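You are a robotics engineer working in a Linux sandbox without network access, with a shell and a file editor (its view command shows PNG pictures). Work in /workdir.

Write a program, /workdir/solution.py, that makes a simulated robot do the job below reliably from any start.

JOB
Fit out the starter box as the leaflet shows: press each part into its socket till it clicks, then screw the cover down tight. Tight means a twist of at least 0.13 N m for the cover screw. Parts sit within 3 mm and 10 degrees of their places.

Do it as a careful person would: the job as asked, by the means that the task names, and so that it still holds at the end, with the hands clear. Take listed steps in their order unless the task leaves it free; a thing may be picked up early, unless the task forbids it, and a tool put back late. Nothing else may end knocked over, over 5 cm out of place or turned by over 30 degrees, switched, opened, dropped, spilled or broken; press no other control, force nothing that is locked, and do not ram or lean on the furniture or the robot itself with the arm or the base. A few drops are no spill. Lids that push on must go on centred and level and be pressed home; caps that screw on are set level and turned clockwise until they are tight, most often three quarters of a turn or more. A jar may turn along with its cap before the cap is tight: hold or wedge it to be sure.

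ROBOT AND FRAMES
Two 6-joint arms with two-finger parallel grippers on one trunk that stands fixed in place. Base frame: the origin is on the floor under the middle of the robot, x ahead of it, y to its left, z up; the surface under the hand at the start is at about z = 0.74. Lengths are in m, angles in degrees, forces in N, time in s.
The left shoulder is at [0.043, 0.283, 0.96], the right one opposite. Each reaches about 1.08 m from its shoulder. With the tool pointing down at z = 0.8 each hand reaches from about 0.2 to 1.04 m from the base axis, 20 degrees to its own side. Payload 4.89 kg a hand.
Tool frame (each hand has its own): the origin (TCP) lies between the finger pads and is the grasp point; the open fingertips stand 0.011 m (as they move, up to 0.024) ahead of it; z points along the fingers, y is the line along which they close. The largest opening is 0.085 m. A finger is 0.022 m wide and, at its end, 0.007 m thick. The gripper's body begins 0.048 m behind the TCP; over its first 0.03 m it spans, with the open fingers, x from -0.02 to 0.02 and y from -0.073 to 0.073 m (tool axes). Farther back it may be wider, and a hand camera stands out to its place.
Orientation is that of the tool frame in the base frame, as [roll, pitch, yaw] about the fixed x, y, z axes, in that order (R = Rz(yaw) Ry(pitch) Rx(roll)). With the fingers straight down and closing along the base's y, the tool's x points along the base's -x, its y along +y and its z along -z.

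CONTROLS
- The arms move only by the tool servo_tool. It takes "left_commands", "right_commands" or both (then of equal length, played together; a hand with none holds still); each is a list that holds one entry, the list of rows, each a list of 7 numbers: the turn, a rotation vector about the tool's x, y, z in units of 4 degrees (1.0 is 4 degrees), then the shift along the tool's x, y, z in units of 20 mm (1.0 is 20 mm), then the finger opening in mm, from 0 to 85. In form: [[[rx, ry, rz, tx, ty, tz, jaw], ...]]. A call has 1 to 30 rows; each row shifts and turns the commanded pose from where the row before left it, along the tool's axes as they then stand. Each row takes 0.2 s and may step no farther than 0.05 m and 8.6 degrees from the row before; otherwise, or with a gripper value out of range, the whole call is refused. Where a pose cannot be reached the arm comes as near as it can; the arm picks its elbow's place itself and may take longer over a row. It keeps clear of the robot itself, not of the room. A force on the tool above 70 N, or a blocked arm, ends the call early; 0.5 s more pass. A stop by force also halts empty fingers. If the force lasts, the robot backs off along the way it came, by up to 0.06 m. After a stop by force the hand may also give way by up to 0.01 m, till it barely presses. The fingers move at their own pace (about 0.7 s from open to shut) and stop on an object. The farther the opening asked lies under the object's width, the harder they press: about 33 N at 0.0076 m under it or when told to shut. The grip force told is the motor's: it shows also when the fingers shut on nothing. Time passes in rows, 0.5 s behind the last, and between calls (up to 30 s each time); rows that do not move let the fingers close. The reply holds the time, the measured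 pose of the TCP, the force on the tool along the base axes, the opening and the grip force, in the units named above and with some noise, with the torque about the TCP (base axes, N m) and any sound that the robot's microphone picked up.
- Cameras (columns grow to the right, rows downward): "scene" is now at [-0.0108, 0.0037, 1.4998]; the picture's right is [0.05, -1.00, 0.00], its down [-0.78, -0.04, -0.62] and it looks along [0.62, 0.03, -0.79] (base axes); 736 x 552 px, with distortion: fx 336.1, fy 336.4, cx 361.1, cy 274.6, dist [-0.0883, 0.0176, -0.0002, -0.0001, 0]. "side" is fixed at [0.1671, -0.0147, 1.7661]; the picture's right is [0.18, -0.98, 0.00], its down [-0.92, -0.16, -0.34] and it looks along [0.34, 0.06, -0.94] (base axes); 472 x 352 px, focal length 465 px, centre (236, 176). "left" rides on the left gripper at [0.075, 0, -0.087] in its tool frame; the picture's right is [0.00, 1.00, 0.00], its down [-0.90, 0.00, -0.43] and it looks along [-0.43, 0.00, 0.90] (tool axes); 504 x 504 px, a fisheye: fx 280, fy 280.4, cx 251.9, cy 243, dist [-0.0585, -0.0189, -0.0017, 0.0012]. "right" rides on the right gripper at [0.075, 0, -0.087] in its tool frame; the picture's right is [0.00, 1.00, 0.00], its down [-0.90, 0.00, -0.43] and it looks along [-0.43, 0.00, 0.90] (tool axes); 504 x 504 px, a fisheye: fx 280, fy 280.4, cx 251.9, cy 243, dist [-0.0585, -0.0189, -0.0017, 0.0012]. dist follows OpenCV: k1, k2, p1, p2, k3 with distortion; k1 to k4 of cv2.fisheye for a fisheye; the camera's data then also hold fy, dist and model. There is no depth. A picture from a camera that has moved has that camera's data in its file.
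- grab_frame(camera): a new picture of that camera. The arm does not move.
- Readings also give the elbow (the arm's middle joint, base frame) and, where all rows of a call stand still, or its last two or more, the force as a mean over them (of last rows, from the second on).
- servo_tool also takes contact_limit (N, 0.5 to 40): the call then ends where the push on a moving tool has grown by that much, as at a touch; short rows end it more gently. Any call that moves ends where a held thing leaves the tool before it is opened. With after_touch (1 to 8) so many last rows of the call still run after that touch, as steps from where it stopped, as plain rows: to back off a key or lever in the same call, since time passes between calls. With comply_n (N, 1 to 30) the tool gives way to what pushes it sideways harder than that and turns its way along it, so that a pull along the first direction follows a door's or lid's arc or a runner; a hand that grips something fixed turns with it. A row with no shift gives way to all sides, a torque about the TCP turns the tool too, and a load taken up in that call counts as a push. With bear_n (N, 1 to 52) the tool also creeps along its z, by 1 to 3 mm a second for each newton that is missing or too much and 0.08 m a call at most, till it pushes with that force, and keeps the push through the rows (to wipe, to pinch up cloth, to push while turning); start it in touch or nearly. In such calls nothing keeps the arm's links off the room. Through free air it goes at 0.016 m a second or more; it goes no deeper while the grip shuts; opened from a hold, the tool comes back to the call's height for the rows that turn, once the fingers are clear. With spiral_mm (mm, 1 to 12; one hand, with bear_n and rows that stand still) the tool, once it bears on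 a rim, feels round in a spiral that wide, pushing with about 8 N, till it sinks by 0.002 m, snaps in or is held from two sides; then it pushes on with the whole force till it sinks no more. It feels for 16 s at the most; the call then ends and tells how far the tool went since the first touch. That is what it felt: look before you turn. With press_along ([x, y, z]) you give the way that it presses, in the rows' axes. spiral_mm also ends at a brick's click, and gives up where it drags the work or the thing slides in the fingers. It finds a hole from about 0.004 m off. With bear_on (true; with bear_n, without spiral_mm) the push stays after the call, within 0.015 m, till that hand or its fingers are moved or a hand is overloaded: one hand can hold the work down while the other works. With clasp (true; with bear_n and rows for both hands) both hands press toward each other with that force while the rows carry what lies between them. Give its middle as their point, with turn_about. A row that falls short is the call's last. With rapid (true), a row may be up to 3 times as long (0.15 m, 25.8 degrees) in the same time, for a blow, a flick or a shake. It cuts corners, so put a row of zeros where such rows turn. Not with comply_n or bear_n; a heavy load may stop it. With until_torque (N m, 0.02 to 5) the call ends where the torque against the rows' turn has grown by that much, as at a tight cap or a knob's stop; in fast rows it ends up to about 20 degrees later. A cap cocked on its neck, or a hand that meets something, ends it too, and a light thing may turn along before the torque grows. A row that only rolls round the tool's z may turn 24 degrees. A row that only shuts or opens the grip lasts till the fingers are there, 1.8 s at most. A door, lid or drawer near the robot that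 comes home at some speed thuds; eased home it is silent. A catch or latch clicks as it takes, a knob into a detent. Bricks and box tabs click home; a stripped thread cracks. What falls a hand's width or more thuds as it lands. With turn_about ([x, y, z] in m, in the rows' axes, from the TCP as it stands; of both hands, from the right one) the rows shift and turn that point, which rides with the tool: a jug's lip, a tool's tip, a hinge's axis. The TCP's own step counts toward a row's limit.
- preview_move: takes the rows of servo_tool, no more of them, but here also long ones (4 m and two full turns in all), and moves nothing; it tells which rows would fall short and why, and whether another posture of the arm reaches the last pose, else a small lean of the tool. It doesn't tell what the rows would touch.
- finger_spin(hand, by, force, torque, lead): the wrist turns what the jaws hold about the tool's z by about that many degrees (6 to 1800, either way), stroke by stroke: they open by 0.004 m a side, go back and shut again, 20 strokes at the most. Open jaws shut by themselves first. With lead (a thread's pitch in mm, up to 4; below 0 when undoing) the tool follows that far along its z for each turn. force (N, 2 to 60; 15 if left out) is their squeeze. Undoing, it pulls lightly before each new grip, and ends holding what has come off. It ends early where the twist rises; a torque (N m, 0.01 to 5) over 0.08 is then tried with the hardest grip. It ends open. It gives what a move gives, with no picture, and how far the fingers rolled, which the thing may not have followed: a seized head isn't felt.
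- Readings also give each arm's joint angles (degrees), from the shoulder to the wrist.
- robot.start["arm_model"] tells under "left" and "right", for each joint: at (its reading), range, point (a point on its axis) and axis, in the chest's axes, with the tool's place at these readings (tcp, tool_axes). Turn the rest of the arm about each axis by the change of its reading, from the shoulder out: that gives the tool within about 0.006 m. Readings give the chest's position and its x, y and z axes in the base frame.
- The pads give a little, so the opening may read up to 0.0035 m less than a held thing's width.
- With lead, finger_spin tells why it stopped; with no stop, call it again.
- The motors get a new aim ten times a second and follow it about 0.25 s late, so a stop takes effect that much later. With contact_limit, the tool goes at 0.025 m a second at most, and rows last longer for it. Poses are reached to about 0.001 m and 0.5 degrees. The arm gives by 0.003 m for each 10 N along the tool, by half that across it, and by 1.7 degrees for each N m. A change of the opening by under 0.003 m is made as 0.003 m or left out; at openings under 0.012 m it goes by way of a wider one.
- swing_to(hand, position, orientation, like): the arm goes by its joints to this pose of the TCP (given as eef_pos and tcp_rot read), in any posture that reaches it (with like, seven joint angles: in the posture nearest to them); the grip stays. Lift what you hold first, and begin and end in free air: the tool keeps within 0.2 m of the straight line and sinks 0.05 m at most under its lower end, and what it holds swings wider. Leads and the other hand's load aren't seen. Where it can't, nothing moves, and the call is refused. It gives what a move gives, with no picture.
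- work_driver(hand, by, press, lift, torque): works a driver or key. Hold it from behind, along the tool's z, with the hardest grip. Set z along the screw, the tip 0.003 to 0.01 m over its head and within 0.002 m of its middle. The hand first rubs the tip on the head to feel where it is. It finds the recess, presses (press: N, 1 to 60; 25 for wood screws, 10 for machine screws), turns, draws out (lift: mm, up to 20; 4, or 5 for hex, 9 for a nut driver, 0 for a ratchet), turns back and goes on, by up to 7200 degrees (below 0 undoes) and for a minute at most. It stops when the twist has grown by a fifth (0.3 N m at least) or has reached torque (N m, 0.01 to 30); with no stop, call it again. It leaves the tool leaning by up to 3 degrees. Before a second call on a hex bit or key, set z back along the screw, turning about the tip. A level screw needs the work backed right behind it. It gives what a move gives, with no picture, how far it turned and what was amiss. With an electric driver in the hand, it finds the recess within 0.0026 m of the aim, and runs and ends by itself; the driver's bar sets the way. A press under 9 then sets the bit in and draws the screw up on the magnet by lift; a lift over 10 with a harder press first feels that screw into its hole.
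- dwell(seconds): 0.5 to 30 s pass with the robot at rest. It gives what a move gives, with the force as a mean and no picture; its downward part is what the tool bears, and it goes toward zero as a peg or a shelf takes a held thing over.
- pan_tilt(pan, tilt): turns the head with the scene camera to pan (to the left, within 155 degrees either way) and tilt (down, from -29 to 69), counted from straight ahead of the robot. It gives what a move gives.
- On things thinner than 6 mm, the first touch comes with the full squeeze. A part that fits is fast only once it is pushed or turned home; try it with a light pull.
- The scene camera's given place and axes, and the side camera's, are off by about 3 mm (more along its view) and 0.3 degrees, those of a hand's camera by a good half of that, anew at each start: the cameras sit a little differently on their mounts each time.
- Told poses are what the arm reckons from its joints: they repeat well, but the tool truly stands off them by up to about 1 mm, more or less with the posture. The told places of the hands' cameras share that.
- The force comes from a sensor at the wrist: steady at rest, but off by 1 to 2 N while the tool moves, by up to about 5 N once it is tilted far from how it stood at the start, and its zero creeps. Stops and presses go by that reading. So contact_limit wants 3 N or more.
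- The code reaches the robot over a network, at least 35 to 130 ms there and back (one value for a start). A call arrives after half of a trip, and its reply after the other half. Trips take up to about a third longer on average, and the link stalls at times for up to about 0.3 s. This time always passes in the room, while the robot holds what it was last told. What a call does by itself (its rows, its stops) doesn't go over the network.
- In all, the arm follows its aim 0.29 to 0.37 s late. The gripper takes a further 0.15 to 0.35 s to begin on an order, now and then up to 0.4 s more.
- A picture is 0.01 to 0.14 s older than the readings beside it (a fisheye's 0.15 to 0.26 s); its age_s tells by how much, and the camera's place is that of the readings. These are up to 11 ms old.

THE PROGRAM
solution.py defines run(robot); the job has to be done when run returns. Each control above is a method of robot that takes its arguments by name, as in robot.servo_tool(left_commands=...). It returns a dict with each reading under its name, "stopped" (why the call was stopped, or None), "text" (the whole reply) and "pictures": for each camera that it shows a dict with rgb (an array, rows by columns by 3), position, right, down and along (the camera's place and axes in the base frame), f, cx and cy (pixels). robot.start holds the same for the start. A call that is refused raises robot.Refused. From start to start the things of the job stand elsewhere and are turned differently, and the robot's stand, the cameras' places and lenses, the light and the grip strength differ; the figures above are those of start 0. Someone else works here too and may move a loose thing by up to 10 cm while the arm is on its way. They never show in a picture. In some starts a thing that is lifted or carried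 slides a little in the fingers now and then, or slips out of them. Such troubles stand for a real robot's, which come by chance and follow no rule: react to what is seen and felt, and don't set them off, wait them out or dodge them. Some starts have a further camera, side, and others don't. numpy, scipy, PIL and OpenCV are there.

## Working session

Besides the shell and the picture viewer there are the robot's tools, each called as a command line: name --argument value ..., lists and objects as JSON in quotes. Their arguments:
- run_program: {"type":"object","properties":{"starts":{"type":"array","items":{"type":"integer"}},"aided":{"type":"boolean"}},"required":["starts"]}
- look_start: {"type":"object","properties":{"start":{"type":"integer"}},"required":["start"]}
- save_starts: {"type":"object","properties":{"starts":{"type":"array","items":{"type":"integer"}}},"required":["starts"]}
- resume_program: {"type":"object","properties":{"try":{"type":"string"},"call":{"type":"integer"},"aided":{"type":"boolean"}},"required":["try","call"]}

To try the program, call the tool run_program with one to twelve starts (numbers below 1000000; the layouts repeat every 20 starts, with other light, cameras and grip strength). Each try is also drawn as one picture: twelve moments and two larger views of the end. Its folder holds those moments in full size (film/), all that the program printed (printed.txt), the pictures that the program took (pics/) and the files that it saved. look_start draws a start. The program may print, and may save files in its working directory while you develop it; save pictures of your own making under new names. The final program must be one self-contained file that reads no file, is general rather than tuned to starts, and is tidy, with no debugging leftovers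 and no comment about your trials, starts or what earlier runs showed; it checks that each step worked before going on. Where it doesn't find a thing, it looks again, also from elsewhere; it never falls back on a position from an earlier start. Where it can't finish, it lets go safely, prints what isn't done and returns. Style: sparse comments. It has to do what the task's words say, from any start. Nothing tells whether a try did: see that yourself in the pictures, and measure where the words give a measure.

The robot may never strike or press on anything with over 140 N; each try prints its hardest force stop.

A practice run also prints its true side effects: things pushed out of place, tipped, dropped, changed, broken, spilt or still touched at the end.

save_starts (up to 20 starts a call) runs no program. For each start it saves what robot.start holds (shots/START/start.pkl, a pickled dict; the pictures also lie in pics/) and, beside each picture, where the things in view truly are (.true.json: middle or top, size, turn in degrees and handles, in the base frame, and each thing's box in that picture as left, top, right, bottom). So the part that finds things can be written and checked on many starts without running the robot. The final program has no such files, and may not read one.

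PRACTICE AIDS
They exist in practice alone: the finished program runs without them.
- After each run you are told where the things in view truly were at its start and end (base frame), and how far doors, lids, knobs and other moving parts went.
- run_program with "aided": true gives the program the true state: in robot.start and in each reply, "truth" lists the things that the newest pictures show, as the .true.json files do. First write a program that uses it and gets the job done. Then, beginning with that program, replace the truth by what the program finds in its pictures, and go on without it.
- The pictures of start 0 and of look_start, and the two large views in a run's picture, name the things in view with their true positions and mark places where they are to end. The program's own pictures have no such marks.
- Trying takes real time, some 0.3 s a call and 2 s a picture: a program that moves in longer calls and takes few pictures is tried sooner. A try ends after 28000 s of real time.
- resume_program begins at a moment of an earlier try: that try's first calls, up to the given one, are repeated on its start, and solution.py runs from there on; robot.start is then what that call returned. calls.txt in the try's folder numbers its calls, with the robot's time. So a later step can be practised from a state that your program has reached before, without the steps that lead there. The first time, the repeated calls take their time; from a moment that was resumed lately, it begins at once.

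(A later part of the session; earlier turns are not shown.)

View /workdir/tmp/a.png

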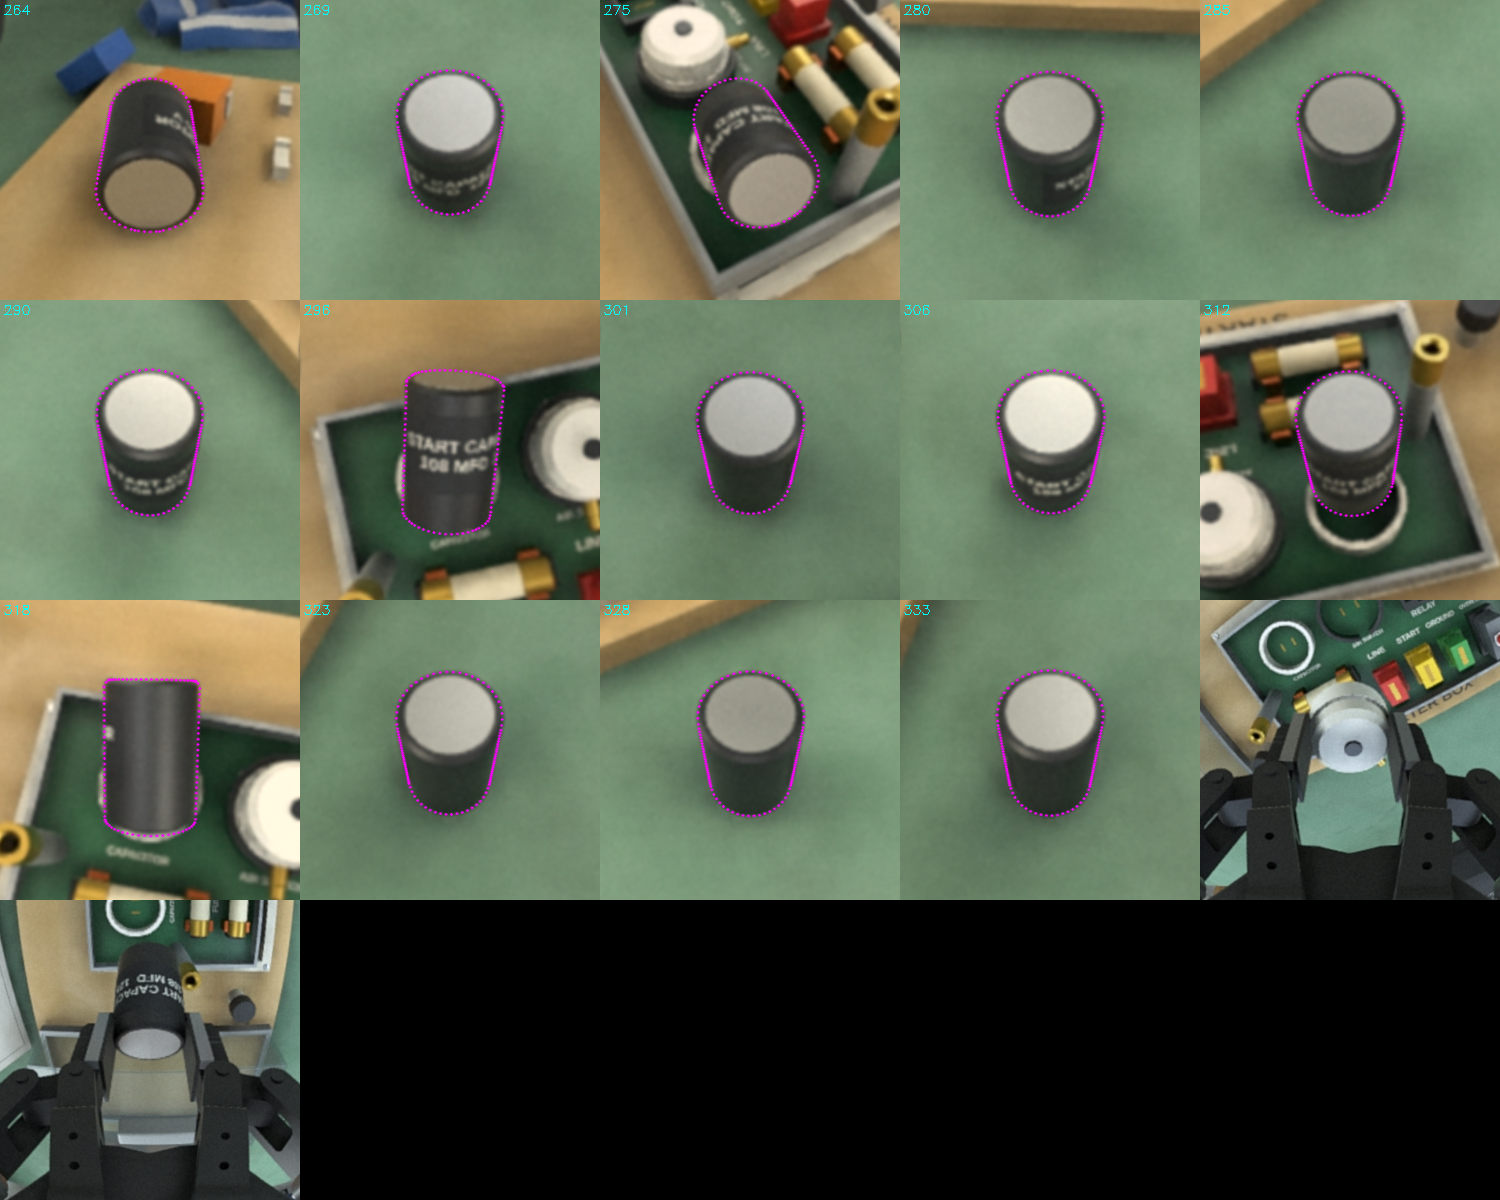

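```bash
cd /workdir && wc -l src/*.py && cat src/a_geom.py src/b_model.py
```

```text
  209 src/a_geom.py
  114 src/b_model.py
  232 src/c_vision.py
  175 src/d_find.py
  170 src/e_hand.py
   84 src/f_plan.py
  494 src/g_job.py
 1478 total
"""Fit out the starter box: press the parts into their sockets, put the cover on, screw it down.

Lengths are in mm and poses are 4 x 4 matrices in the robot's base frame.
"""
from collections import namedtuple
from functools import cache

import cv2
import numpy as np
from scipy.linalg import block_diag, inv
from scipy.ndimage import gaussian_filter
from scipy.spatial.transform import Rotation

X, Y, Z = np.eye(3)
RNG = np.random.default_rng(1)


# ---------------------------------------------------------------- geometry

def unit(v):
    return v / (np.linalg.norm(v, axis=-1, keepdims=True) + 1e-12)


def turn(vector):
    """Rotation matrices for rotation vectors in degrees."""
    vector = np.asarray(vector, float)
    return Rotation.from_rotvec(vector.reshape(-1, 3), degrees=True).as_matrix().reshape(vector.shape + (3,))


def angle(a, b):
    return np.degrees(np.arccos(np.clip(((a[..., :3, :3] * b[..., :3, :3]).sum((-1, -2)) - 1) / 2, -1, 1)))


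def pose(p=(0, 0, 0), R=np.eye(3)):
    p, R = np.asarray(p, float), np.asarray(R, float)
    T = np.zeros(np.broadcast_shapes(p.shape[:-1], R.shape[:-2]) + (4, 4))
    T[..., :3, :3], T[..., :3, 3], T[..., 3, 3] = R, p, 1
    return T


def spin(vector):
    return pose(R=turn(vector))


def raised(T, height):
    return pose(height * Z) @ T


def nudged(T, step):
    """Shift by step[:3] and turn about the pose's own origin by step[3:], both in base axes."""
    return pose(T[..., :3, 3] + step[..., :3], turn(step[..., 3:]) @ T[..., :3, :3])


def place(T, points):
    return np.asarray(points, float) @ np.swapaxes(T[..., :3, :3], -1, -2) + T[..., None, :3, 3]


def grid(*axes):
    return np.stack(np.meshgrid(*axes, indexing='ij'), -1).reshape(-1, len(axes)).astype(float)


def mids(length, step):
    n = max(1, int(round(length / step)))
    return (np.arange(n) + 0.5) / n


class Solid:
    """A convex body spanned by stacked rings of corners."""

    def __init__(self, rings, colour):
        self.rings, self.colour = np.array(rings, float), colour
        self.corners = self.rings.reshape(-1, 3)
        r, after = self.rings, np.roll(self.rings, -1, 1)
        side = unit(np.cross(after[1:] - r[:-1], r[1:] - after[:-1]))
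        cap = unit(np.cross(r[0, 1] - r[0, 0], r[0, 2] - r[0, 1]))
        self.normals = np.vstack([side.reshape(-1, 3), -cap, cap])
        self.offsets = (self.corners @ self.normals.T).max(0)
        self.low, self.high = self.corners.min(0), self.corners.max(0)
        bands = np.concatenate([[side[0] * 0 - cap], side, [side[0] * 0 + cap]])
        self.edges = np.concatenate([np.stack(e, -2).reshape(-1, 4, 3) for e in (
            (r, after, bands[:-1], bands[1:]), (r[:-1], r[1:], side, np.roll(side, 1, 1)))])
        self.quads = list(np.stack([r[:-1], after[:-1], after[1:], r[1:]], -2).reshape(-1, 4, 3))
        for ring in (r[0, ::-1], r[-1]):
            fan = [np.array([ring.mean(0), a, b, ring.mean(0)]) for a, b in zip(ring, np.roll(ring, -1, 0))]
            self.quads += [ring] if len(ring) == 4 else fan

    def at(self, T):
        return Solid(place(T, self.rings), self.colour)

    def gap(self, points):
        return (points @ self.normals.T - self.offsets).max(-1)

    def hides(self, points, eye, grow):
        a, b = points @ self.normals.T - self.offsets - grow, self.normals @ eye - self.offsets - grow
        t = a / (a - b + 1e-12)
        return ~((a > 0) & (b > 0)).any(1) & (np.where(a > 0, t, 0).max(1) < np.where(b > 0, t, 1).min(1))

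    def skin(self, step):
        """Points all over the surface, and their outward normals scaled by area."""
        points, normals = [], []
        for a, b, c, d in self.quads:
            u, v = grid(mids(np.linalg.norm(b - a), step), mids(np.linalg.norm(c - b), step)).T[..., None]
            points.append(a + u * (b - a) + v * (d - a) + u * v * (a - b + c - d))
            normals.append(np.cross(b - a + v * (a - b + c - d), d - a + u * (a - b + c - d)) / len(u))
        return np.vstack(points), np.vstack(normals)

    def wire(self, step):
        """Points along the edges, each with its stretch of the edge and the normals of its two faces."""
        rows = []
        for a, b, n, m in self.edges:
            us = mids(np.linalg.norm(b - a), step)
            rows += [(a + u * (b - a), (b - a) / len(us), n, m) for u in us]
        return np.array(rows)


def slab(levels, colour=None, at=(0, 0)):
    """Rectangular solid from (z, length along x, length along y) levels."""
    signs = np.array([[1, -1], [1, 1], [-1, 1], [-1, -1]]) / 2
    return Solid([np.c_[signs * (sx, sy) + at, [z] * 4] for z, sx, sy in levels], colour)


def box(sx, sy, z0, z1, colour=None, at=(0, 0)):
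    return slab([(z0, sx, sy), (z1, sx, sy)], colour, at)


def cushion(sx, sy, sz, r, colour):
    """Box about the origin with its edges rounded to radius r."""
    a = np.radians(grid(np.arange(0, 360, 90), [0, 45, 90]).sum(1))
    corners = np.repeat([[1, 1], [-1, 1], [-1, -1], [1, -1]], 3, 0) * (sx / 2 - r, sy / 2 - r)
    return Solid([np.c_[corners + r * np.cos(b) * np.c_[np.cos(a), np.sin(a)], [np.sign(b) * (sz / 2 - r) + r * np.sin(b)] * 12]
                  for b in np.radians([-80, -45, -0.01, 0.01, 45, 80])], colour)


def lathe(levels, colour=None, at=(0, 0), n=24):
    """Round solid from (z, radius) levels."""
    a = np.arange(n) * 2 * np.pi / n
    return Solid([np.c_[r * np.cos(a) + at[0], r * np.sin(a) + at[1], [z] * n] for z, r in levels], colour)


def rod(r, z0, z1, colour=None, at=(0, 0), n=24):
    return lathe([(z0, r), (z1, r)], colour, at, n)


class Thing:
    """Solids that move together. Those with a colour are the ones looked for in pictures."""

    def __init__(self, name, solids, T=None):
        self.name, self.solids, self.T = name, solids, T
        self.marks = [s for s in solids if s.colour]
        self.corners = np.vstack([s.corners for s in solids])
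        self.low, self.high, self.size = self.corners.min(0), self.corners.max(0), np.linalg.norm(self.corners, axis=1).max()

    @cache
    def shell(self):
        return np.vstack([s.skin(max(3, self.size / 15))[0] for s in self.solids] + [s.corners for s in self.solids])

    @cache
    def wire(self, step):
        return np.concatenate([s.wire(step) for s in self.marks])

    @cache
    def patches(self):
        """Each colour with the points and normals of the outer surface that has it."""
        parts = {}
        for solid in (s for s in self.marks if s.colour != 'clear'):
            points, normals = solid.skin(max(4.5, np.linalg.norm(solid.high - solid.low) / 16))
            free = np.all([s.gap(points + unit(normals)) > 0 for s in self.solids], 0)
            parts.setdefault(solid.colour, []).append(np.c_[points, normals][free])
        return [(colour, *np.hsplit(np.vstack(rows), 2)) for colour, rows in parts.items()]


def inside(columns, low, high):
    x, y, z = columns
    return np.flatnonzero((z < high[2]) & (z > low[2]) & (x > low[0]) & (x < high[0]) & (y > low[1]) & (y < high[1]))


def gap(things, points, most=10):
    """How far each point is from the nearest thing (negative inside), up to most."""
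    flat = np.ascontiguousarray(points.reshape(-1, 3).T)
    out = np.full(flat.shape[1], float(most))
    low, high = flat.min(1, initial=1e9) - most, flat.max(1, initial=-1e9) + most
    for thing in things:
        R, p = thing.T[:3, :3], thing.T[:3, 3]
        if (p + thing.size > low).all() and (p - thing.size < high).all():
            local = R.T @ flat - (R.T @ p)[:, None]
            near = inside(local, thing.low - most, thing.high + most)
            local = local[:, near]
            for s in thing.solids if len(near) else ():
                k = inside(local, s.low - most, s.high + most)
                if len(k):
                    out[near[k]] = np.minimum(out[near[k]], (s.normals @ local[:, k] - s.offsets[:, None]).max(0))
    return out.reshape(points.shape[:-1])


def hidden(things, points, eye, grow=0.0):
    out = np.zeros(len(points), bool)
    for thing in things if len(points) else ():
        R, p = thing.T[:3, :3], thing.T[:3, 3]
        local, e = (points - p) @ R, (eye - p) @ R
        ray = e - local
        length = (ray * ray).sum(1)
        for s in thing.solids:
            to = (s.low + s.high) / 2 - local
            miss = to - ray * np.clip((to * ray).sum(1) / length, 0, 1)[:, None]
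            near = np.flatnonzero(~out & ((miss * miss).sum(1) < (np.linalg.norm(s.high - s.low) / 2 + 2) ** 2))
            if len(near):
                out[near] = s.hides(local[near], e, grow)
    return out


# ---------------------------------------------------------------- the kit
# The base's and the board's origin is the middle of the base, on the board's top.

TABLE, FLOOR, POST = -17, 12, 72
CLIPS = [(-44.6, 58.2), (-15.2, 58.2)]
CRADLES = [(25, -262), (25, -316)]
HOLDERS = [(-47, 147), (-47, -155)]
HOLES = [(0, 98), (0, -98)]


def socket(sx, sy, rim, colour, at):
    return [box(sx + 6.6, sy + 6.6, FLOOR, rim, colour, at), box(sx + 0.6, sy + 0.6, rim, rim + 0.05, 'pcb', at)]


def ring(r, colour, at):
    return [rod(r + 3.7, FLOOR, 22, colour, at, 32), rod(r + 0.4, 22, 22.05, 'pcb', at, 32)]


def base_solids():
    solids = [box(124, 214, 0, FLOOR, 'pcb'), box(138, 228, 0, FLOOR - 1)]
    for side in (-1, 1):
        solids += [box(3, 220, FLOOR, 22, 'white', (63.5 * side, 0)), box(130, 3, FLOOR, 22, 'white', (0, 108.5 * side))]
        for x, y in CLIPS:
            solids += [box(21, 9, FLOOR, 26, at=(x, y + 19.5 * side)), box(12, 3, FLOOR, 24, at=(x, y + 27.3 * side))]
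    for at in HOLES:
        solids += [rod(6.3, FLOOR, 56, None, at, 12), rod(6.3, 56, POST, 'brass', at)]
    for y, colour in ((10, 'red'), (-18, 'yellow'), (-46, 'green')):
        solids += socket(20, 14, 20, colour, (-34, y))
    solids += socket(30, 16, 21, 'grey', (-33, -77)) + socket(36, 18, 21, 'grey', (30, -74))
    return solids + [box(38.3, 28.6, FLOOR, 21, 'grey', (28, -38))] + ring(17, 'white', (30, 64)) + ring(20, 'grey', (30, 10))


def board_solids():
    solids = [box(240, 700, TABLE, 0, 'wood', (25, 0)), box(900, 1500, TABLE - 30, TABLE, at=(50, 0)), box(144, 234, 0, 6)]
    solids += [box(900, 50, TABLE, 900, at=(50, -725)), box(50, 1500, TABLE, 900, at=(465, 0))]
    solids += [rod(7.5, 0, 15, None, at, 12) for at in HOLDERS]
    return solids + [box(6, 20, 0, 9, at=(x + dx, y)) for dx in (-17, 17) for x, y in CRADLES]


def leaflet_solids():
    """The leaning sheet with its prop, and the strip of table that shows at its foot."""
    levels = [[(back, -210, z), (back, 210, z), (front, 210, z), (front, -210, z)] for z, front, back in ((0, -95, 96), (265, 50, 53))]
    return [Solid(levels, 'white'), box(30, 420, -1, 0, 'table', (-110, 0))]


def plug(sx, sy, height, colour):
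    return slab([(-height / 2, sx - 1.6, sy - 1.6), (0.8 - height / 2, sx, sy), (height / 2, sx, sy)], colour)


def badge(x, sx, sy, z, beside, contrast):
    """Points on the mark at a part's top end, points beside it, and the least contrast between them."""
    mark = grid(x + np.linspace(-sx, sx, 7) / 2, np.linspace(-sy, sy, 3) / 2, [z])
    return mark, (mark + np.c_[beside, [0] * len(beside)][:, None]).reshape(-1, 3) if beside else None, contrast


HALF_TURN = spin([0 * Z, 180 * Z])
FULL_TURN = spin(np.arange(0, 360, 15)[:, None] * Z)
FLIPS = spin([0 * X, 180 * X])


class Part(Thing):
    """A loose thing, drawn upright about the middle of its first solid, by which it is gripped.

    The body is what its pose is fitted by, the trim tells its ends and sides apart. seat is its place in the base's
    frame, twins are the turns that leave it alike, lean is how far the tool may lean when putting it there, and
    stand is where the board keeps it, if it has a place of its own.
    """

    def __init__(self, name, body, seat, twins, trim=(), mark=None, lean=2, stand=None):
        super().__init__(name, [*body, *trim])
        self.body, self.trim = Thing(name, body), Thing(name, trim) if trim else None
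        self.seat, self.twins, self.mark, self.lean, self.stand = seat, twins, mark, lean, stand
        self.grips = [body[0], *(s for s in trim if s.colour == body[0].colour)]
        self.half, self.round = body[0].high, len(body[0].rings[0]) > 12
        self.seated = self.pressed = self.tight = False
        self.last, self.gripped, self.mishaps, self.decoys = None, 0, 0, []


def fuses():
    body = [rod(7, -13, 13, 'cream'), rod(7, 13, 25.5, 'brass'), rod(7, -25.5, -13, 'brass')]
    twins = (FULL_TURN[:, None] @ FLIPS).reshape(-1, 4, 4)
    return [Part('fuse', body, pose((*at, 23), turn(90 * X)), twins, lean=17) for at in CLIPS]


def plugs():
    def part(name, body, x, y, twins, trim=(), mark=None):
        return Part(name, [body], pose((x, y, FLOOR + body.high[2])), twins, trim, mark)

    def jumper(colour, y, contrast):
        return part(colour + ' jumper', plug(20, 14, 24, colour), -34, y, HALF_TURN,
                    mark=badge(0, 10, 1.5, 12, [(0, 4.3), (0, -4.3)], contrast))

    keyed = HALF_TURN[:1]
    switch = lathe([(-14, 19.2), (-13.2, 19.9), (2, 19.9), (10, 18.4), (14, 14.5)], 'white', n=48)
    nipple = rod(2.5, 20, 32, 'brass', n=8).at(pose((0, 0, -4), turn(-90 * Y)))
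    can = lathe([(-26, 16.2), (-25.2, 17), (24.6, 17), (26, 15.6)], 'black', n=24)
    return [jumper('green', -46, 0.2), jumper('yellow', -18, 0.1), jumper('red', 10, 0.2),
            part('breaker', plug(30, 16, 30, 'grey'), -33, -77, HALF_TURN, [rod(4, 17, 23, 'red', n=12)]),
            part('air switch', switch, 30, 10, keyed, [nipple], badge(0, 3, 3, 14, [(0, 9), (0, -9), (9, 0), (-9, 0)], 0.4)),
            part('capacitor', can, 30, 64, FULL_TURN, mark=badge(0, 16, 16, 26, [], 0.8)),
            part('relay', plug(28, 22, 36, 'orange'), 29.7, -38, keyed, [box(3.5, 4, -18, 18, 'orange', (-15.75, 0))],
                 badge(-8.5, 3, 8, 18, [(8.5, 0), (15, 0)], 0.3)),
            part('surge module', plug(36, 18, 42, 'blue'), 30, -74, HALF_TURN, mark=badge(0, 6, 7, 21, [(12, 0), (-12, 0)], 0.3))]


def cover():
    hood = [box(220, 130, -62, -10, 'clear'), box(227, 137, -72, -62, 'clear')]
    return Part('cover', [cushion(70, 18, 20, 2.5, 'zinc')], pose((0, 0, 86), turn(90 * Z)), HALF_TURN, hood, stand=(25, 245, 0))


def screws():
    knob, shaft = rod(10.7, -6, 6, 'black'), rod(2.3, -21, -6, 'white', n=8)
    return [Part('screw', [knob], pose((*hole, 90)), FULL_TURN, [shaft], stand=(*holder, 2)) for hole, holder in zip(HOLES, HOLDERS)]
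```

```bash
cd /workdir && cat src/c_vision.py src/d_find.py
```

```text
# ---------------------------------------------------------------- pictures

# name: (colour in full light, deepest shade, gloss)
PAINTS = {
    'wood': ((240, 195, 128), 0.3, 10), 'table': ((132, 161, 126), 0.15, 6), 'pcb': ((56, 103, 65), 0.3, 21),
    'red': ((248, 64, 54), 0.22, 32), 'yellow': ((280, 222, 35), 0.2, 45), 'green': ((86, 181, 88), 0.2, 26),
    'orange': ((272, 144, 36), 0.22, 24), 'blue': ((64, 110, 190), 0.22, 22), 'brass': ((228, 172, 60), 0.3, 24),
    'cream': ((284, 260, 209), 0.6, 12), 'white': ((275, 259, 235), 0.35, 18), 'grey': ((118, 116, 112), 0.3, 18),
    'black': ((73, 70, 64), 0.3, 18), 'zinc': ((230, 228, 220), 0.4, 10)}
GROUNDS = {'wood': (200, 165, 110), 'table': (118, 146, 118)}


def paint_tables():
    """For each paint, how well each of 64 x 64 x 64 colours speaks for it."""
    density, n = {}, 200000
    for name, (colour, deepest, gloss) in PAINTS.items():
        shade = RNG.uniform(deepest, 1, (n, 1))
        bounce = np.exp((1 - shade) * RNG.random((n, 2)) @ [[0.17, 0, -0.28], [-0.14, 0, -0.1]])
        rgb = (shade * colour * bounce + RNG.exponential(gloss, (n, 1)) * (1, 0.96, 0.88)) * RNG.normal(1, 0.02, (n, 3))
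        counts = np.bincount(np.clip(rgb / 5, 0, 63).astype(int) @ (4096, 64, 1), minlength=64 ** 3)
        density[name] = gaussian_filter(counts.reshape(64, 64, 64) / n, 0.5).ravel()
    rival = {name: d * (1.5 if name in GROUNDS else 0.15) for name, d in density.items()}
    total = sum(rival.values()) + 1e-6
    return {name: np.float32(d / (d + total - rival[name])) for name, d in density.items()}


PAINT_TABLES = paint_tables()


class Camera:
    """What is learnt about a camera: its colour gains and how it really sits on its mount."""

    def __init__(self):
        self.gain, self.mount = np.ones(3, np.float32), np.eye(4)


class Shot:
    def __init__(self, picture, camera, fingers=None):
        """fingers: whether the hand's fingers are wide open, to mask them; None for no mask."""
        u, _, vt = np.linalg.svd(np.array([picture['right'], picture['down'], picture['along']], float).T)
        self.told, self.camera = pose(np.array(picture['position']) * 1000, u @ vt), camera
        self.focal = np.array([picture['f'], picture.get('fy', picture['f'])], np.float32)
        self.centre = np.array([picture['cx'], picture['cy']], np.float32)
        self.dist, self.fisheye = [float(k) for k in picture.get('dist', [0] * 4)], picture.get('model') == 'fisheye'
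        self.rgb = cv2.GaussianBlur(picture['rgb'].astype(np.float32), (0, 0), 0.6)
        self.clear = np.zeros(self.rgb.shape[:2], np.float32)
        self.clear[2:-2, 2:-2] = 1
        if fingers is not None:
            v, u = np.indices(self.clear.shape)
            x, y = abs(u - self.centre[0]) / self.focal[0], (v - self.centre[1]) / self.focal[1]
            between = (x < 0.3) & (y + 0.9 * x < 0.74) & (y < 0.55) & fingers
            self.clear *= (np.hypot(x, y) < 0.92) & ((y < 0.12) | between)
        self.maps = {}

    @property
    def T(self):
        return self.told @ self.camera.mount

    @property
    def eye(self):
        return self.T[:3, 3]

    def project(self, points):
        T, k = self.T.astype(points.dtype), self.dist
        q = (points - T[:3, 3]) @ T[:3, :3]
        r = np.sqrt(q[..., 0] ** 2 + q[..., 1] ** 2) + 1e-6
        a = np.minimum(np.arctan2(r, q[..., 2]), 1.2) if self.fisheye else np.minimum(r / np.maximum(q[..., 2], 1), 2)
        a2 = a * a
        a = a * (1 + a2 * (k[0] + a2 * (k[1] + (a2 * (k[2] + a2 * k[3]) if self.fisheye else 0))))
        return q[..., :2] * (a / r)[..., None] * self.focal + self.centre

    def colours(self, uv):
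        return lookup(self.rgb, uv) * self.camera.gain

    def paint(self, name, blur=0):
        """How likely each pixel shows that paint; 0 where the hand or the lens's rim is."""
        if len(self.maps) > 10:
            self.maps.clear()
        if (name, blur) not in self.maps:
            if blur:
                image = cv2.GaussianBlur(self.paint(name), (0, 0), blur)
            else:
                cells = np.minimum(self.rgb * self.camera.gain / 5, 63).astype(np.int32)
                image = PAINT_TABLES[name][cells[..., 0] * 4096 + cells[..., 1] * 64 + cells[..., 2]] * self.clear
            self.maps[name, blur] = image
        return self.maps[name, blur]

    def ridges(self, blur):
        if blur not in self.maps:
            slope = np.sqrt(sum((cv2.Sobel(self.rgb * self.camera.gain, -1, dx, 1 - dx) ** 2).sum(2) for dx in (0, 1))) / 8
            self.maps[blur] = cv2.GaussianBlur(slope / (slope + 14) * self.clear, (0, 0), blur)
        return self.maps[blur]

    def sees(self, points, things, grow=0.0):
        seen = lookup(self.clear, self.project(points)) > 0.99
        lifted = points[seen] + unit(self.eye - points[seen]) * 0.3
        seen[seen] = ~hidden(things, lifted, self.eye, grow)
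        return seen


def lookup(image, uv):
    flat = np.asarray(uv, np.float32).reshape(-1, 2)
    padded = np.zeros((len(flat) // 256 + 1, 256, 2), np.float32)
    padded.reshape(-1, 2)[:len(flat)] = flat
    values = cv2.remap(image, padded, None, cv2.INTER_LINEAR)
    return values.reshape((-1,) + image.shape[2:])[:len(flat)].reshape(uv.shape[:-1] + image.shape[2:])


def balance(shots, points, things, paint):
    """Set the camera's gains so that these points of a known surface get its colour."""
    seen = np.vstack([lookup(s.rgb, s.project(points[s.sees(points, things)])) for s in shots])
    if len(seen) > 20:
        shots[0].camera.gain = np.float32(GROUNDS[paint] / np.median(seen, 0))
        for shot in shots:
            shot.maps.clear()


def coverage(thing, shots, poses, blur):
    """For each pose, how well the thing's colours fill its outline, from about -1 to 1."""
    score, area = np.zeros(len(poses)), 0
    for colour, points, normals in thing.patches():
        points = place(poses, points).astype(np.float32)
        for shot in shots:
            towards = np.einsum('nij,ni->nj', poses[:, :3, :3], unit(shot.eye - poses[:, :3, 3]))
            values = lookup(2 * shot.paint(colour, blur) - shot.clear, shot.project(points))
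            score += (np.maximum(towards @ normals.T, 0) * values).sum(1)
            area += np.linalg.norm(normals, axis=1).sum() / 4
    return score / area


def outlining(thing, shots, poses, blur):
    """For each pose, how much contrast there is along the thing's outline."""
    wire, score = thing.wire(max(5, thing.size / 12)), 0
    for shot in shots:
        towards = np.einsum('nij,ni->nj', poses[:, :3, :3], unit(shot.eye - poses[:, :3, 3]))
        i, k = np.nonzero((towards @ wire[:, 2].T) * (towards @ wire[:, 3].T) < 0)
        points = np.einsum('nij,nj->ni', poses[i, :3, :3], wire[k, 0]) + poses[i, :3, 3]
        values, lengths = lookup(shot.ridges(blur), shot.project(points.astype(np.float32))), np.linalg.norm(wire[k, 1], axis=1)
        score += np.bincount(i, values * lengths, len(poses)) / (np.bincount(i, lengths, len(poses)) + 1e-6)
    return score / len(shots)


def climb(thing, shots, others, poses, spread, keep, rounds, blur=2):
    """Improve the best of these poses by random steps of that spread. Best first."""
    def merit(poses, blur):
        sunk = -gap(others, place(poses, thing.solids[0].corners[::1 + len(thing.solids[0].corners) // 24]), 0).min(1)
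        return coverage(thing, shots, poses, blur) + 2 * outlining(thing, shots, poses, blur) - 0.04 * np.maximum(sunk - 2, 0)

    poses = poses[np.argsort(-np.concatenate([merit(poses[i:i + 600], blur) for i in range(0, len(poses), 600)]))[:keep]]
    for scale in np.geomspace(1, 0.15, rounds):
        steps = RNG.normal(size=(len(poses), 20, 6)) * spread * scale * (RNG.random((len(poses), 20, 6)) < 0.6)
        steps[:, 0] = 0
        tries = nudged(poses[:, None], steps)
        scores = merit(tries.reshape(-1, 4, 4), blur if scale > 0.5 else blur / 2).reshape(len(poses), -1)
        poses = tries[np.arange(len(poses)), scores.argmax(1)]
    return poses[np.argsort(-scores.max(1))]


def visible_edges(thing, shot, others):
    wire = thing.wire(max(2, thing.size / 40))
    points, (along, a, b) = place(thing.T, wire[:, 0]), np.moveaxis(wire[:, 1:] @ thing.T[:3, :3].T, 1, 0)
    towards = unit(shot.eye - points)
    fa, fb = (a * towards).sum(1), (b * towards).sum(1)
    keep = (fa * fb < 0) | ((np.minimum(fa, fb) > 0.2) & ((a * b).sum(1) < 0.5))
    keep[keep] = shot.sees(points[keep] + unit(a + b)[keep] * 0.2, [thing]) & shot.sees(points[keep], others, -1)
    return points[keep], unit(along[keep])


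def edge_offsets(shot, points, along, reach):
    """How many pixels off the nearest strong edge is, how strong, and how it moves with the point."""
    uv = shot.project(points)
    tangent = unit(shot.project(points + along * 0.1) - uv)
    normal = tangent[:, ::-1] * (1, -1)
    steps = np.arange(-reach - 1.5, reach + 1.6, 0.5)
    line = uv[:, None] + steps[:, None] * normal[:, None]
    profile = sum(shot.colours(line + k * tangent[:, None]) for k in (-1.2, 0, 1.2)) / 3
    slope = np.linalg.norm(profile[:, 4:] - profile[:, :-4], axis=2) / 2
    before, here, after = slope[:, :-2], slope[:, 1:-1], slope[:, 2:]
    steps = steps[3:-3]
    merit = np.sqrt(here) * ((here >= before) & (here > after)) * np.exp(-(steps / reach) ** 2)
    at = np.arange(len(points)), merit.argmax(1)
    fine = 0.25 * (after - before)[at] / np.maximum((2 * here - before - after)[at], 1e-6)
    strength = np.clip((here[at] - 3) / 10, 0, 1) * (merit[at] > 0)
    moves = np.stack([((shot.project(points + 0.1 * e) - uv) * normal).sum(1) * 10 for e in np.eye(3)], 1)
    return steps[at[1]] + np.clip(fine, -0.25, 0.25), strength, moves


def refine(thing, shots, others, spread, reaches=(4, 3, 2, 2), calibrate=False, axes=np.eye(3)):
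    """Move the thing, and with calibrate the camera's mount, till its edges lie on those in the shots.

    spread is how far the pose may be off along and about the axes. Returns the share of edges that match.
    """
    sigma = block_diag(axes, axes, np.eye(6)) * np.r_[spread, np.array([3, 3, 3, 0.3, 0.3, 0.3]) * calibrate]
    total, share = np.zeros(12), 0
    for reach in reaches:
        rows = []
        for shot in shots:
            points, along = visible_edges(thing, shot, others)
            if len(points):
                offset, strength, moves = edge_offsets(shot, points, along, reach)
                R = shot.T[:3, :3]
                rows.append(np.c_[offset, strength, moves, np.radians(np.cross(points - thing.T[:3, 3], moves)),
                                  -moves @ R, -np.radians(np.cross(points - shot.eye, moves)) @ R])
        if sum(len(r) for r in rows) < 12:
            return 0
        rows = np.vstack(rows)
        offset, strength, J = rows[:, 0], rows[:, 1], rows[:, 2:] @ sigma
        step = np.zeros(12)
        for _ in range(5):
            weight = strength / (1 + ((offset - J @ step) / (0.25 * reach)) ** 2)
            step = np.linalg.solve(J.T * weight @ J + np.eye(12), J.T * weight @ offset - total)
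        total += step
        share = np.mean(np.sqrt(strength) * np.exp(-((offset - J @ step) / 0.8) ** 2))
        thing.T = nudged(thing.T, (sigma @ step)[:6])
        if calibrate:
            shots[0].camera.mount = shots[0].camera.mount @ nudged(np.eye(4), (sigma @ step)[6:])
    return share


def filling(thing, shot, others):
    """How much of the thing shows in the shot, and how much of that has its colour."""
    shown = right = whole = 0
    for colour, points, normals in thing.patches():
        points = place(thing.T, points)
        weight = (normals @ thing.T[:3, :3].T * unit(shot.eye - points)).sum(1)
        points, weight = points[weight > 0], weight[weight > 0]
        seen = weight * (shot.sees(points, [thing]) & shot.sees(points, others, -1))
        whole, shown = whole + weight.sum(), shown + seen.sum()
        right += seen @ lookup(shot.paint(colour), shot.project(points))
    return shown / whole, right / max(shown, 1e-6)


# ---------------------------------------------------------------- finding things

FOUND = 0.26
FLAT = np.array([1, 1, 0, 0, 0, 1])
ANY_TURN = Rotation.random(500, random_state=1).as_matrix()
RESTING = (turn(np.arange(0, 180, 15)[:, None, None] * Z) @ turn([0 * X, 90 * X, 90 * Y])).reshape(-1, 3, 3)


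def match(thing, shots, others):
    """How much of what shows of the thing has its colour; None if too little shows."""
    shown, right = np.array([filling(thing, s, others) for s in shots]).T
    return shown @ right / shown.sum() if shown.sum() > 0.5 else None


def levelling(part, R):
    """The least turn (a vector, degrees) that lets the part rest on a flat top."""
    ups = [R[:, 2], unit(Z - R[2, 2] * R[:, 2])] if part.round else list(R.T)
    up = max(ups, key=lambda u: abs(u[2]))
    return unit(np.cross(up * np.sign(up[2]), Z)) * np.degrees(np.arccos(min(1, abs(up[2]))))


def plausible(part, T, others):
    """Up to 1 for a pose in which the part rests on something, sinks into nothing and isn't its twin."""
    if gap([t for t in others if t.name == part.name], T[None, :3, 3])[0] < 0:
        return 0
    clearance, propped = gap(others, place(T, part.body.shell())).min(), part.body.low[2] - part.low[2]
    level = np.linalg.norm(levelling(part, T[:3, :3])) < 5
    return np.exp(-max(0, clearance - propped - 2, -clearance - 2) / 8) * (1 if level else 0.9)


def fit(part, shots, others, near):
    """Fit the part's whole pose near a point. Returns how well it fits, from 0 to 1."""
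    body = part.body
    shots = sorted((s for s in shots if s.sees(near[None], others, -3)[0]), key=lambda s: np.linalg.norm(s.eye - near))[:6]
    if len(shots) < 2:
        return 0
    level = climb(body, shots, others, pose(near, RESTING), np.array([6, 6, 6, 0, 0, 0]), 3, 5)
    level = [climb(body, shots, others, pose(level[0, :3, 3], RESTING[k::3]), np.array([3, 3, 3, 0, 0, 10]), 2, 9)[0] for k in range(3)]
    free = climb(body, shots, others, pose(level[0][:3, 3] + RNG.normal(0, 3, (len(ANY_TURN), 3)), ANY_TURN), np.array([4, 4, 4, 14, 14, 14]), 10, 14)
    results = []
    for T in level + list(free):
        corners = place(T, body.solids[0].corners)
        if len(results) < 7 and all(gap([Thing('', body.solids, U)], corners).max() > 1.5 for _, U in results):
            body.T = T
            share = refine(body, shots, others, [3, 3, 3, 6, 6, 6])
            results.append((share * np.sqrt(match(body, shots, others) or 0) * plausible(part, body.T, others), body.T))
    filled = coverage(body, shots, np.array([T for _, T in results]), 1)
    quality, part.T = results[np.argmax([q for q, _ in results] + 1.0 * filled)]
    return quality


def spots(part, shots, others, area):
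    """Places in the area (x, y, z axes of a grid) where all shots show the part's colour, likeliest first."""
    points = grid(*area).astype(np.float32)
    votes = seen = 0
    for shot in shots:
        uv = shot.project(points)
        votes, seen = votes + lookup(shot.paint(part.solids[0].colour, 2.5), uv), seen + lookup(shot.clear, uv)
    score, room = (votes / np.maximum(seen, 2)) ** 2, part.half.min() - 3
    score[score > 0.05] *= gap(others, points[score > 0.05], room + 1) > room
    score = score.reshape([len(a) for a in area])
    score = (score - 0.7 * gaussian_filter(score.max(2), 5)[..., None]).ravel()
    keep = np.flatnonzero(score > 0.08)
    found = []
    while len(keep) and len(found) < 16:
        found.append(points[keep[score[keep].argmax()]].astype(float))
        keep = keep[np.linalg.norm(points[keep] - found[-1], axis=1) > 30]
    return found


def search(part, shots, others, area):
    best = 0, None
    for near in spots(part, shots, others, area):
        quality = fit(part, shots, others, near)
        if quality > best[0] and all(np.linalg.norm(part.T[:3, 3] - decoy) > 15 for decoy in part.decoys):
            best = quality, part.T
        if best[0] > 0.5:
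            break
    part.T = best[1]
    return best[0]


def scan(thing, shots, reach, step, spread=FLAT, rises=(0,)):
    """Find a big thing that stands within reach (x, y, yaw) of its present pose. Returns the share of edges that match."""
    xs, ys, yaws = (np.linspace(-r, r, 1 + int(2 * r / s)) for r, s in zip(reach, (step, step, 6)))
    poses = nudged(thing.T, grid(xs, ys, rises, [0], [0], yaws))
    poses = climb(thing, shots, [], poses, spread * [step, step, step / 2, 3, 3, 4], 24, 12, 5)
    results = []
    for thing.T in climb(thing, shots, [], poses, spread * [4, 4, 2, 1, 1, 1], 8, 8):
        results.append((refine(thing, shots, [], spread * [3, 3, 2, 1, 1, 1], (6, 4, 3, 2)), thing.T))
    share, thing.T = max(results, key=lambda r: r[0])
    return share


def fit_cover(cover, shots, others):
    """Fit the cover by its handle, near its present pose. Returns how well handle and hood fit, from 0 to 1."""
    handle, results = cover.body, []
    for handle.T in cover.T @ pose(grid([-5, 0, 5], [-4, 0, 4], [-4, 0, 5, 10])):
        share = refine(handle, shots, others, [3, 3, 3, 1, 1, 2], (5, 4, 3, 2, 2))
        results.append((share * (match(handle, shots, others) or 0), handle.T))
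    quality, cover.T = max(results, key=lambda r: r[0])
    return quality * np.sqrt(refine(cover, shots, others, [0.1, 0.1, 0.1, 2, 2, 0.5], (4, 3, 2)))


def search_cover(cover, shots, others, start):
    """Look for the cover round a pose on the board: first standing level on table, board or base, then askew."""
    for spread in (FLAT, np.ones(6)):
        cover.T = start
        scan(cover, shots, (104, 104, 90), 8, spread, (TABLE, 0, 14, 28))
        quality = fit_cover(cover, shots, others)
        if quality > FOUND:
            break
    return quality


def evidence(part, T, shots, others):
    """How much the shots speak for the part's top mark and trim being where pose T has them; 0 if out of sight."""
    total = -2.0 if part.trim and gap(others, place(T, part.trim.corners)).min() < -4 else 0.0
    for shot in shots:
        if part.trim:
            part.trim.T = part.body.T = T
            shown, right = filling(part.trim, shot, others + [part.body])
            total += shown * (2 * right + 3 * outlining(part.trim, [shot], T[None], 0.7)[0] - 1.55)
        if part.mark:
            mark, beside, least = part.mark
            facing = unit(shot.eye - T[:3, 3]) @ T[:3, 2]
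            if facing > 0.3 and shot.sees(place(T, mark), others, -1).mean() > 0.9:
                here = shot.colours(shot.project(place(T, mark))).mean(0)
                if beside is None:
                    contrast = np.log(here / PAINTS['black'][0] / (0.45 + 0.55 * max(T[2, 2], 0))).mean() * 1.7
                else:
                    there = np.median(shot.colours(shot.project(place(T, beside))), 0)
                    contrast = np.linalg.norm(np.log((here + 20) / (there + 20)))
                total += 2 * facing ** 2 * min(contrast / least - 1, 1.5)
    return total


def orient(part, shots, others):
    """Of the poses that the body leaves open, take the one that the marks show."""
    if part.mark or part.trim:
        turns = spin(np.arange(0, 360, 5)[:, None] * Z) if part.round and len(part.twins) == 1 else HALF_TURN
        poses = (part.T @ FLIPS[:, None] @ turns).reshape(-1, 4, 4)
        part.T = max(poses, key=lambda T: evidence(part, T, shots, others))


def settle(part, shots, others):
    """Make the pose exact, and level if the shots allow it. Returns the share of edges that match."""
    share = refine(part, shots, others, [2, 2, 2, 4, 4, 4])
    free, levels = part.T, levelling(part, part.T[:3, :3])
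    if np.linalg.norm(levels) < 8:
        part.T = nudged(free, np.r_[0, 0, 0, levels])
        level_share = refine(part, shots, others, [2, 2, 2, 0, 0, 4])
        if level_share > 0.92 * share or np.linalg.norm(levels) < max(2.5, 60 / part.body.size):
            return level_share
        part.T = free
    return share


def heaps(shots, known, area, top):
    """Whatever else hides the table, such as a towel, as upright prisms over the area (x, y, z axes of a grid)."""
    points, bare, seen = grid(*area), 0, 0
    for shot in shots:
        uv, sees = shot.project(points), shot.sees(points, known)
        bare, seen = bare + sees * lookup(shot.paint('table', 1) + shot.paint('wood', 1), uv), seen + sees
    covered = np.uint8((seen >= 2) & (bare < 0.25 * seen) & (gap(known, points, 6) > 5)).reshape(len(area[0]), -1)
    covered = cv2.morphologyEx(cv2.morphologyEx(covered, cv2.MORPH_CLOSE, np.ones((3, 3))), cv2.MORPH_OPEN, np.ones((5, 5)))
    found = []
    for contour in cv2.findContours(covered, cv2.RETR_EXTERNAL, cv2.CHAIN_APPROX_SIMPLE)[0]:
        if cv2.contourArea(contour) > 120:
            j, i = cv2.approxPolyDP(cv2.convexHull(contour, clockwise=True), 0.7, True)[:, 0].T
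            outline = np.c_[area[0][i], area[1][j]]
            rings = [np.c_[outline - outline.mean(0), [z] * len(i)] for z in (0, top)]
            found.append(Thing('cloth', [Solid(rings, None)], pose((*outline.mean(0), area[2][0] - 8))))
    return found
```

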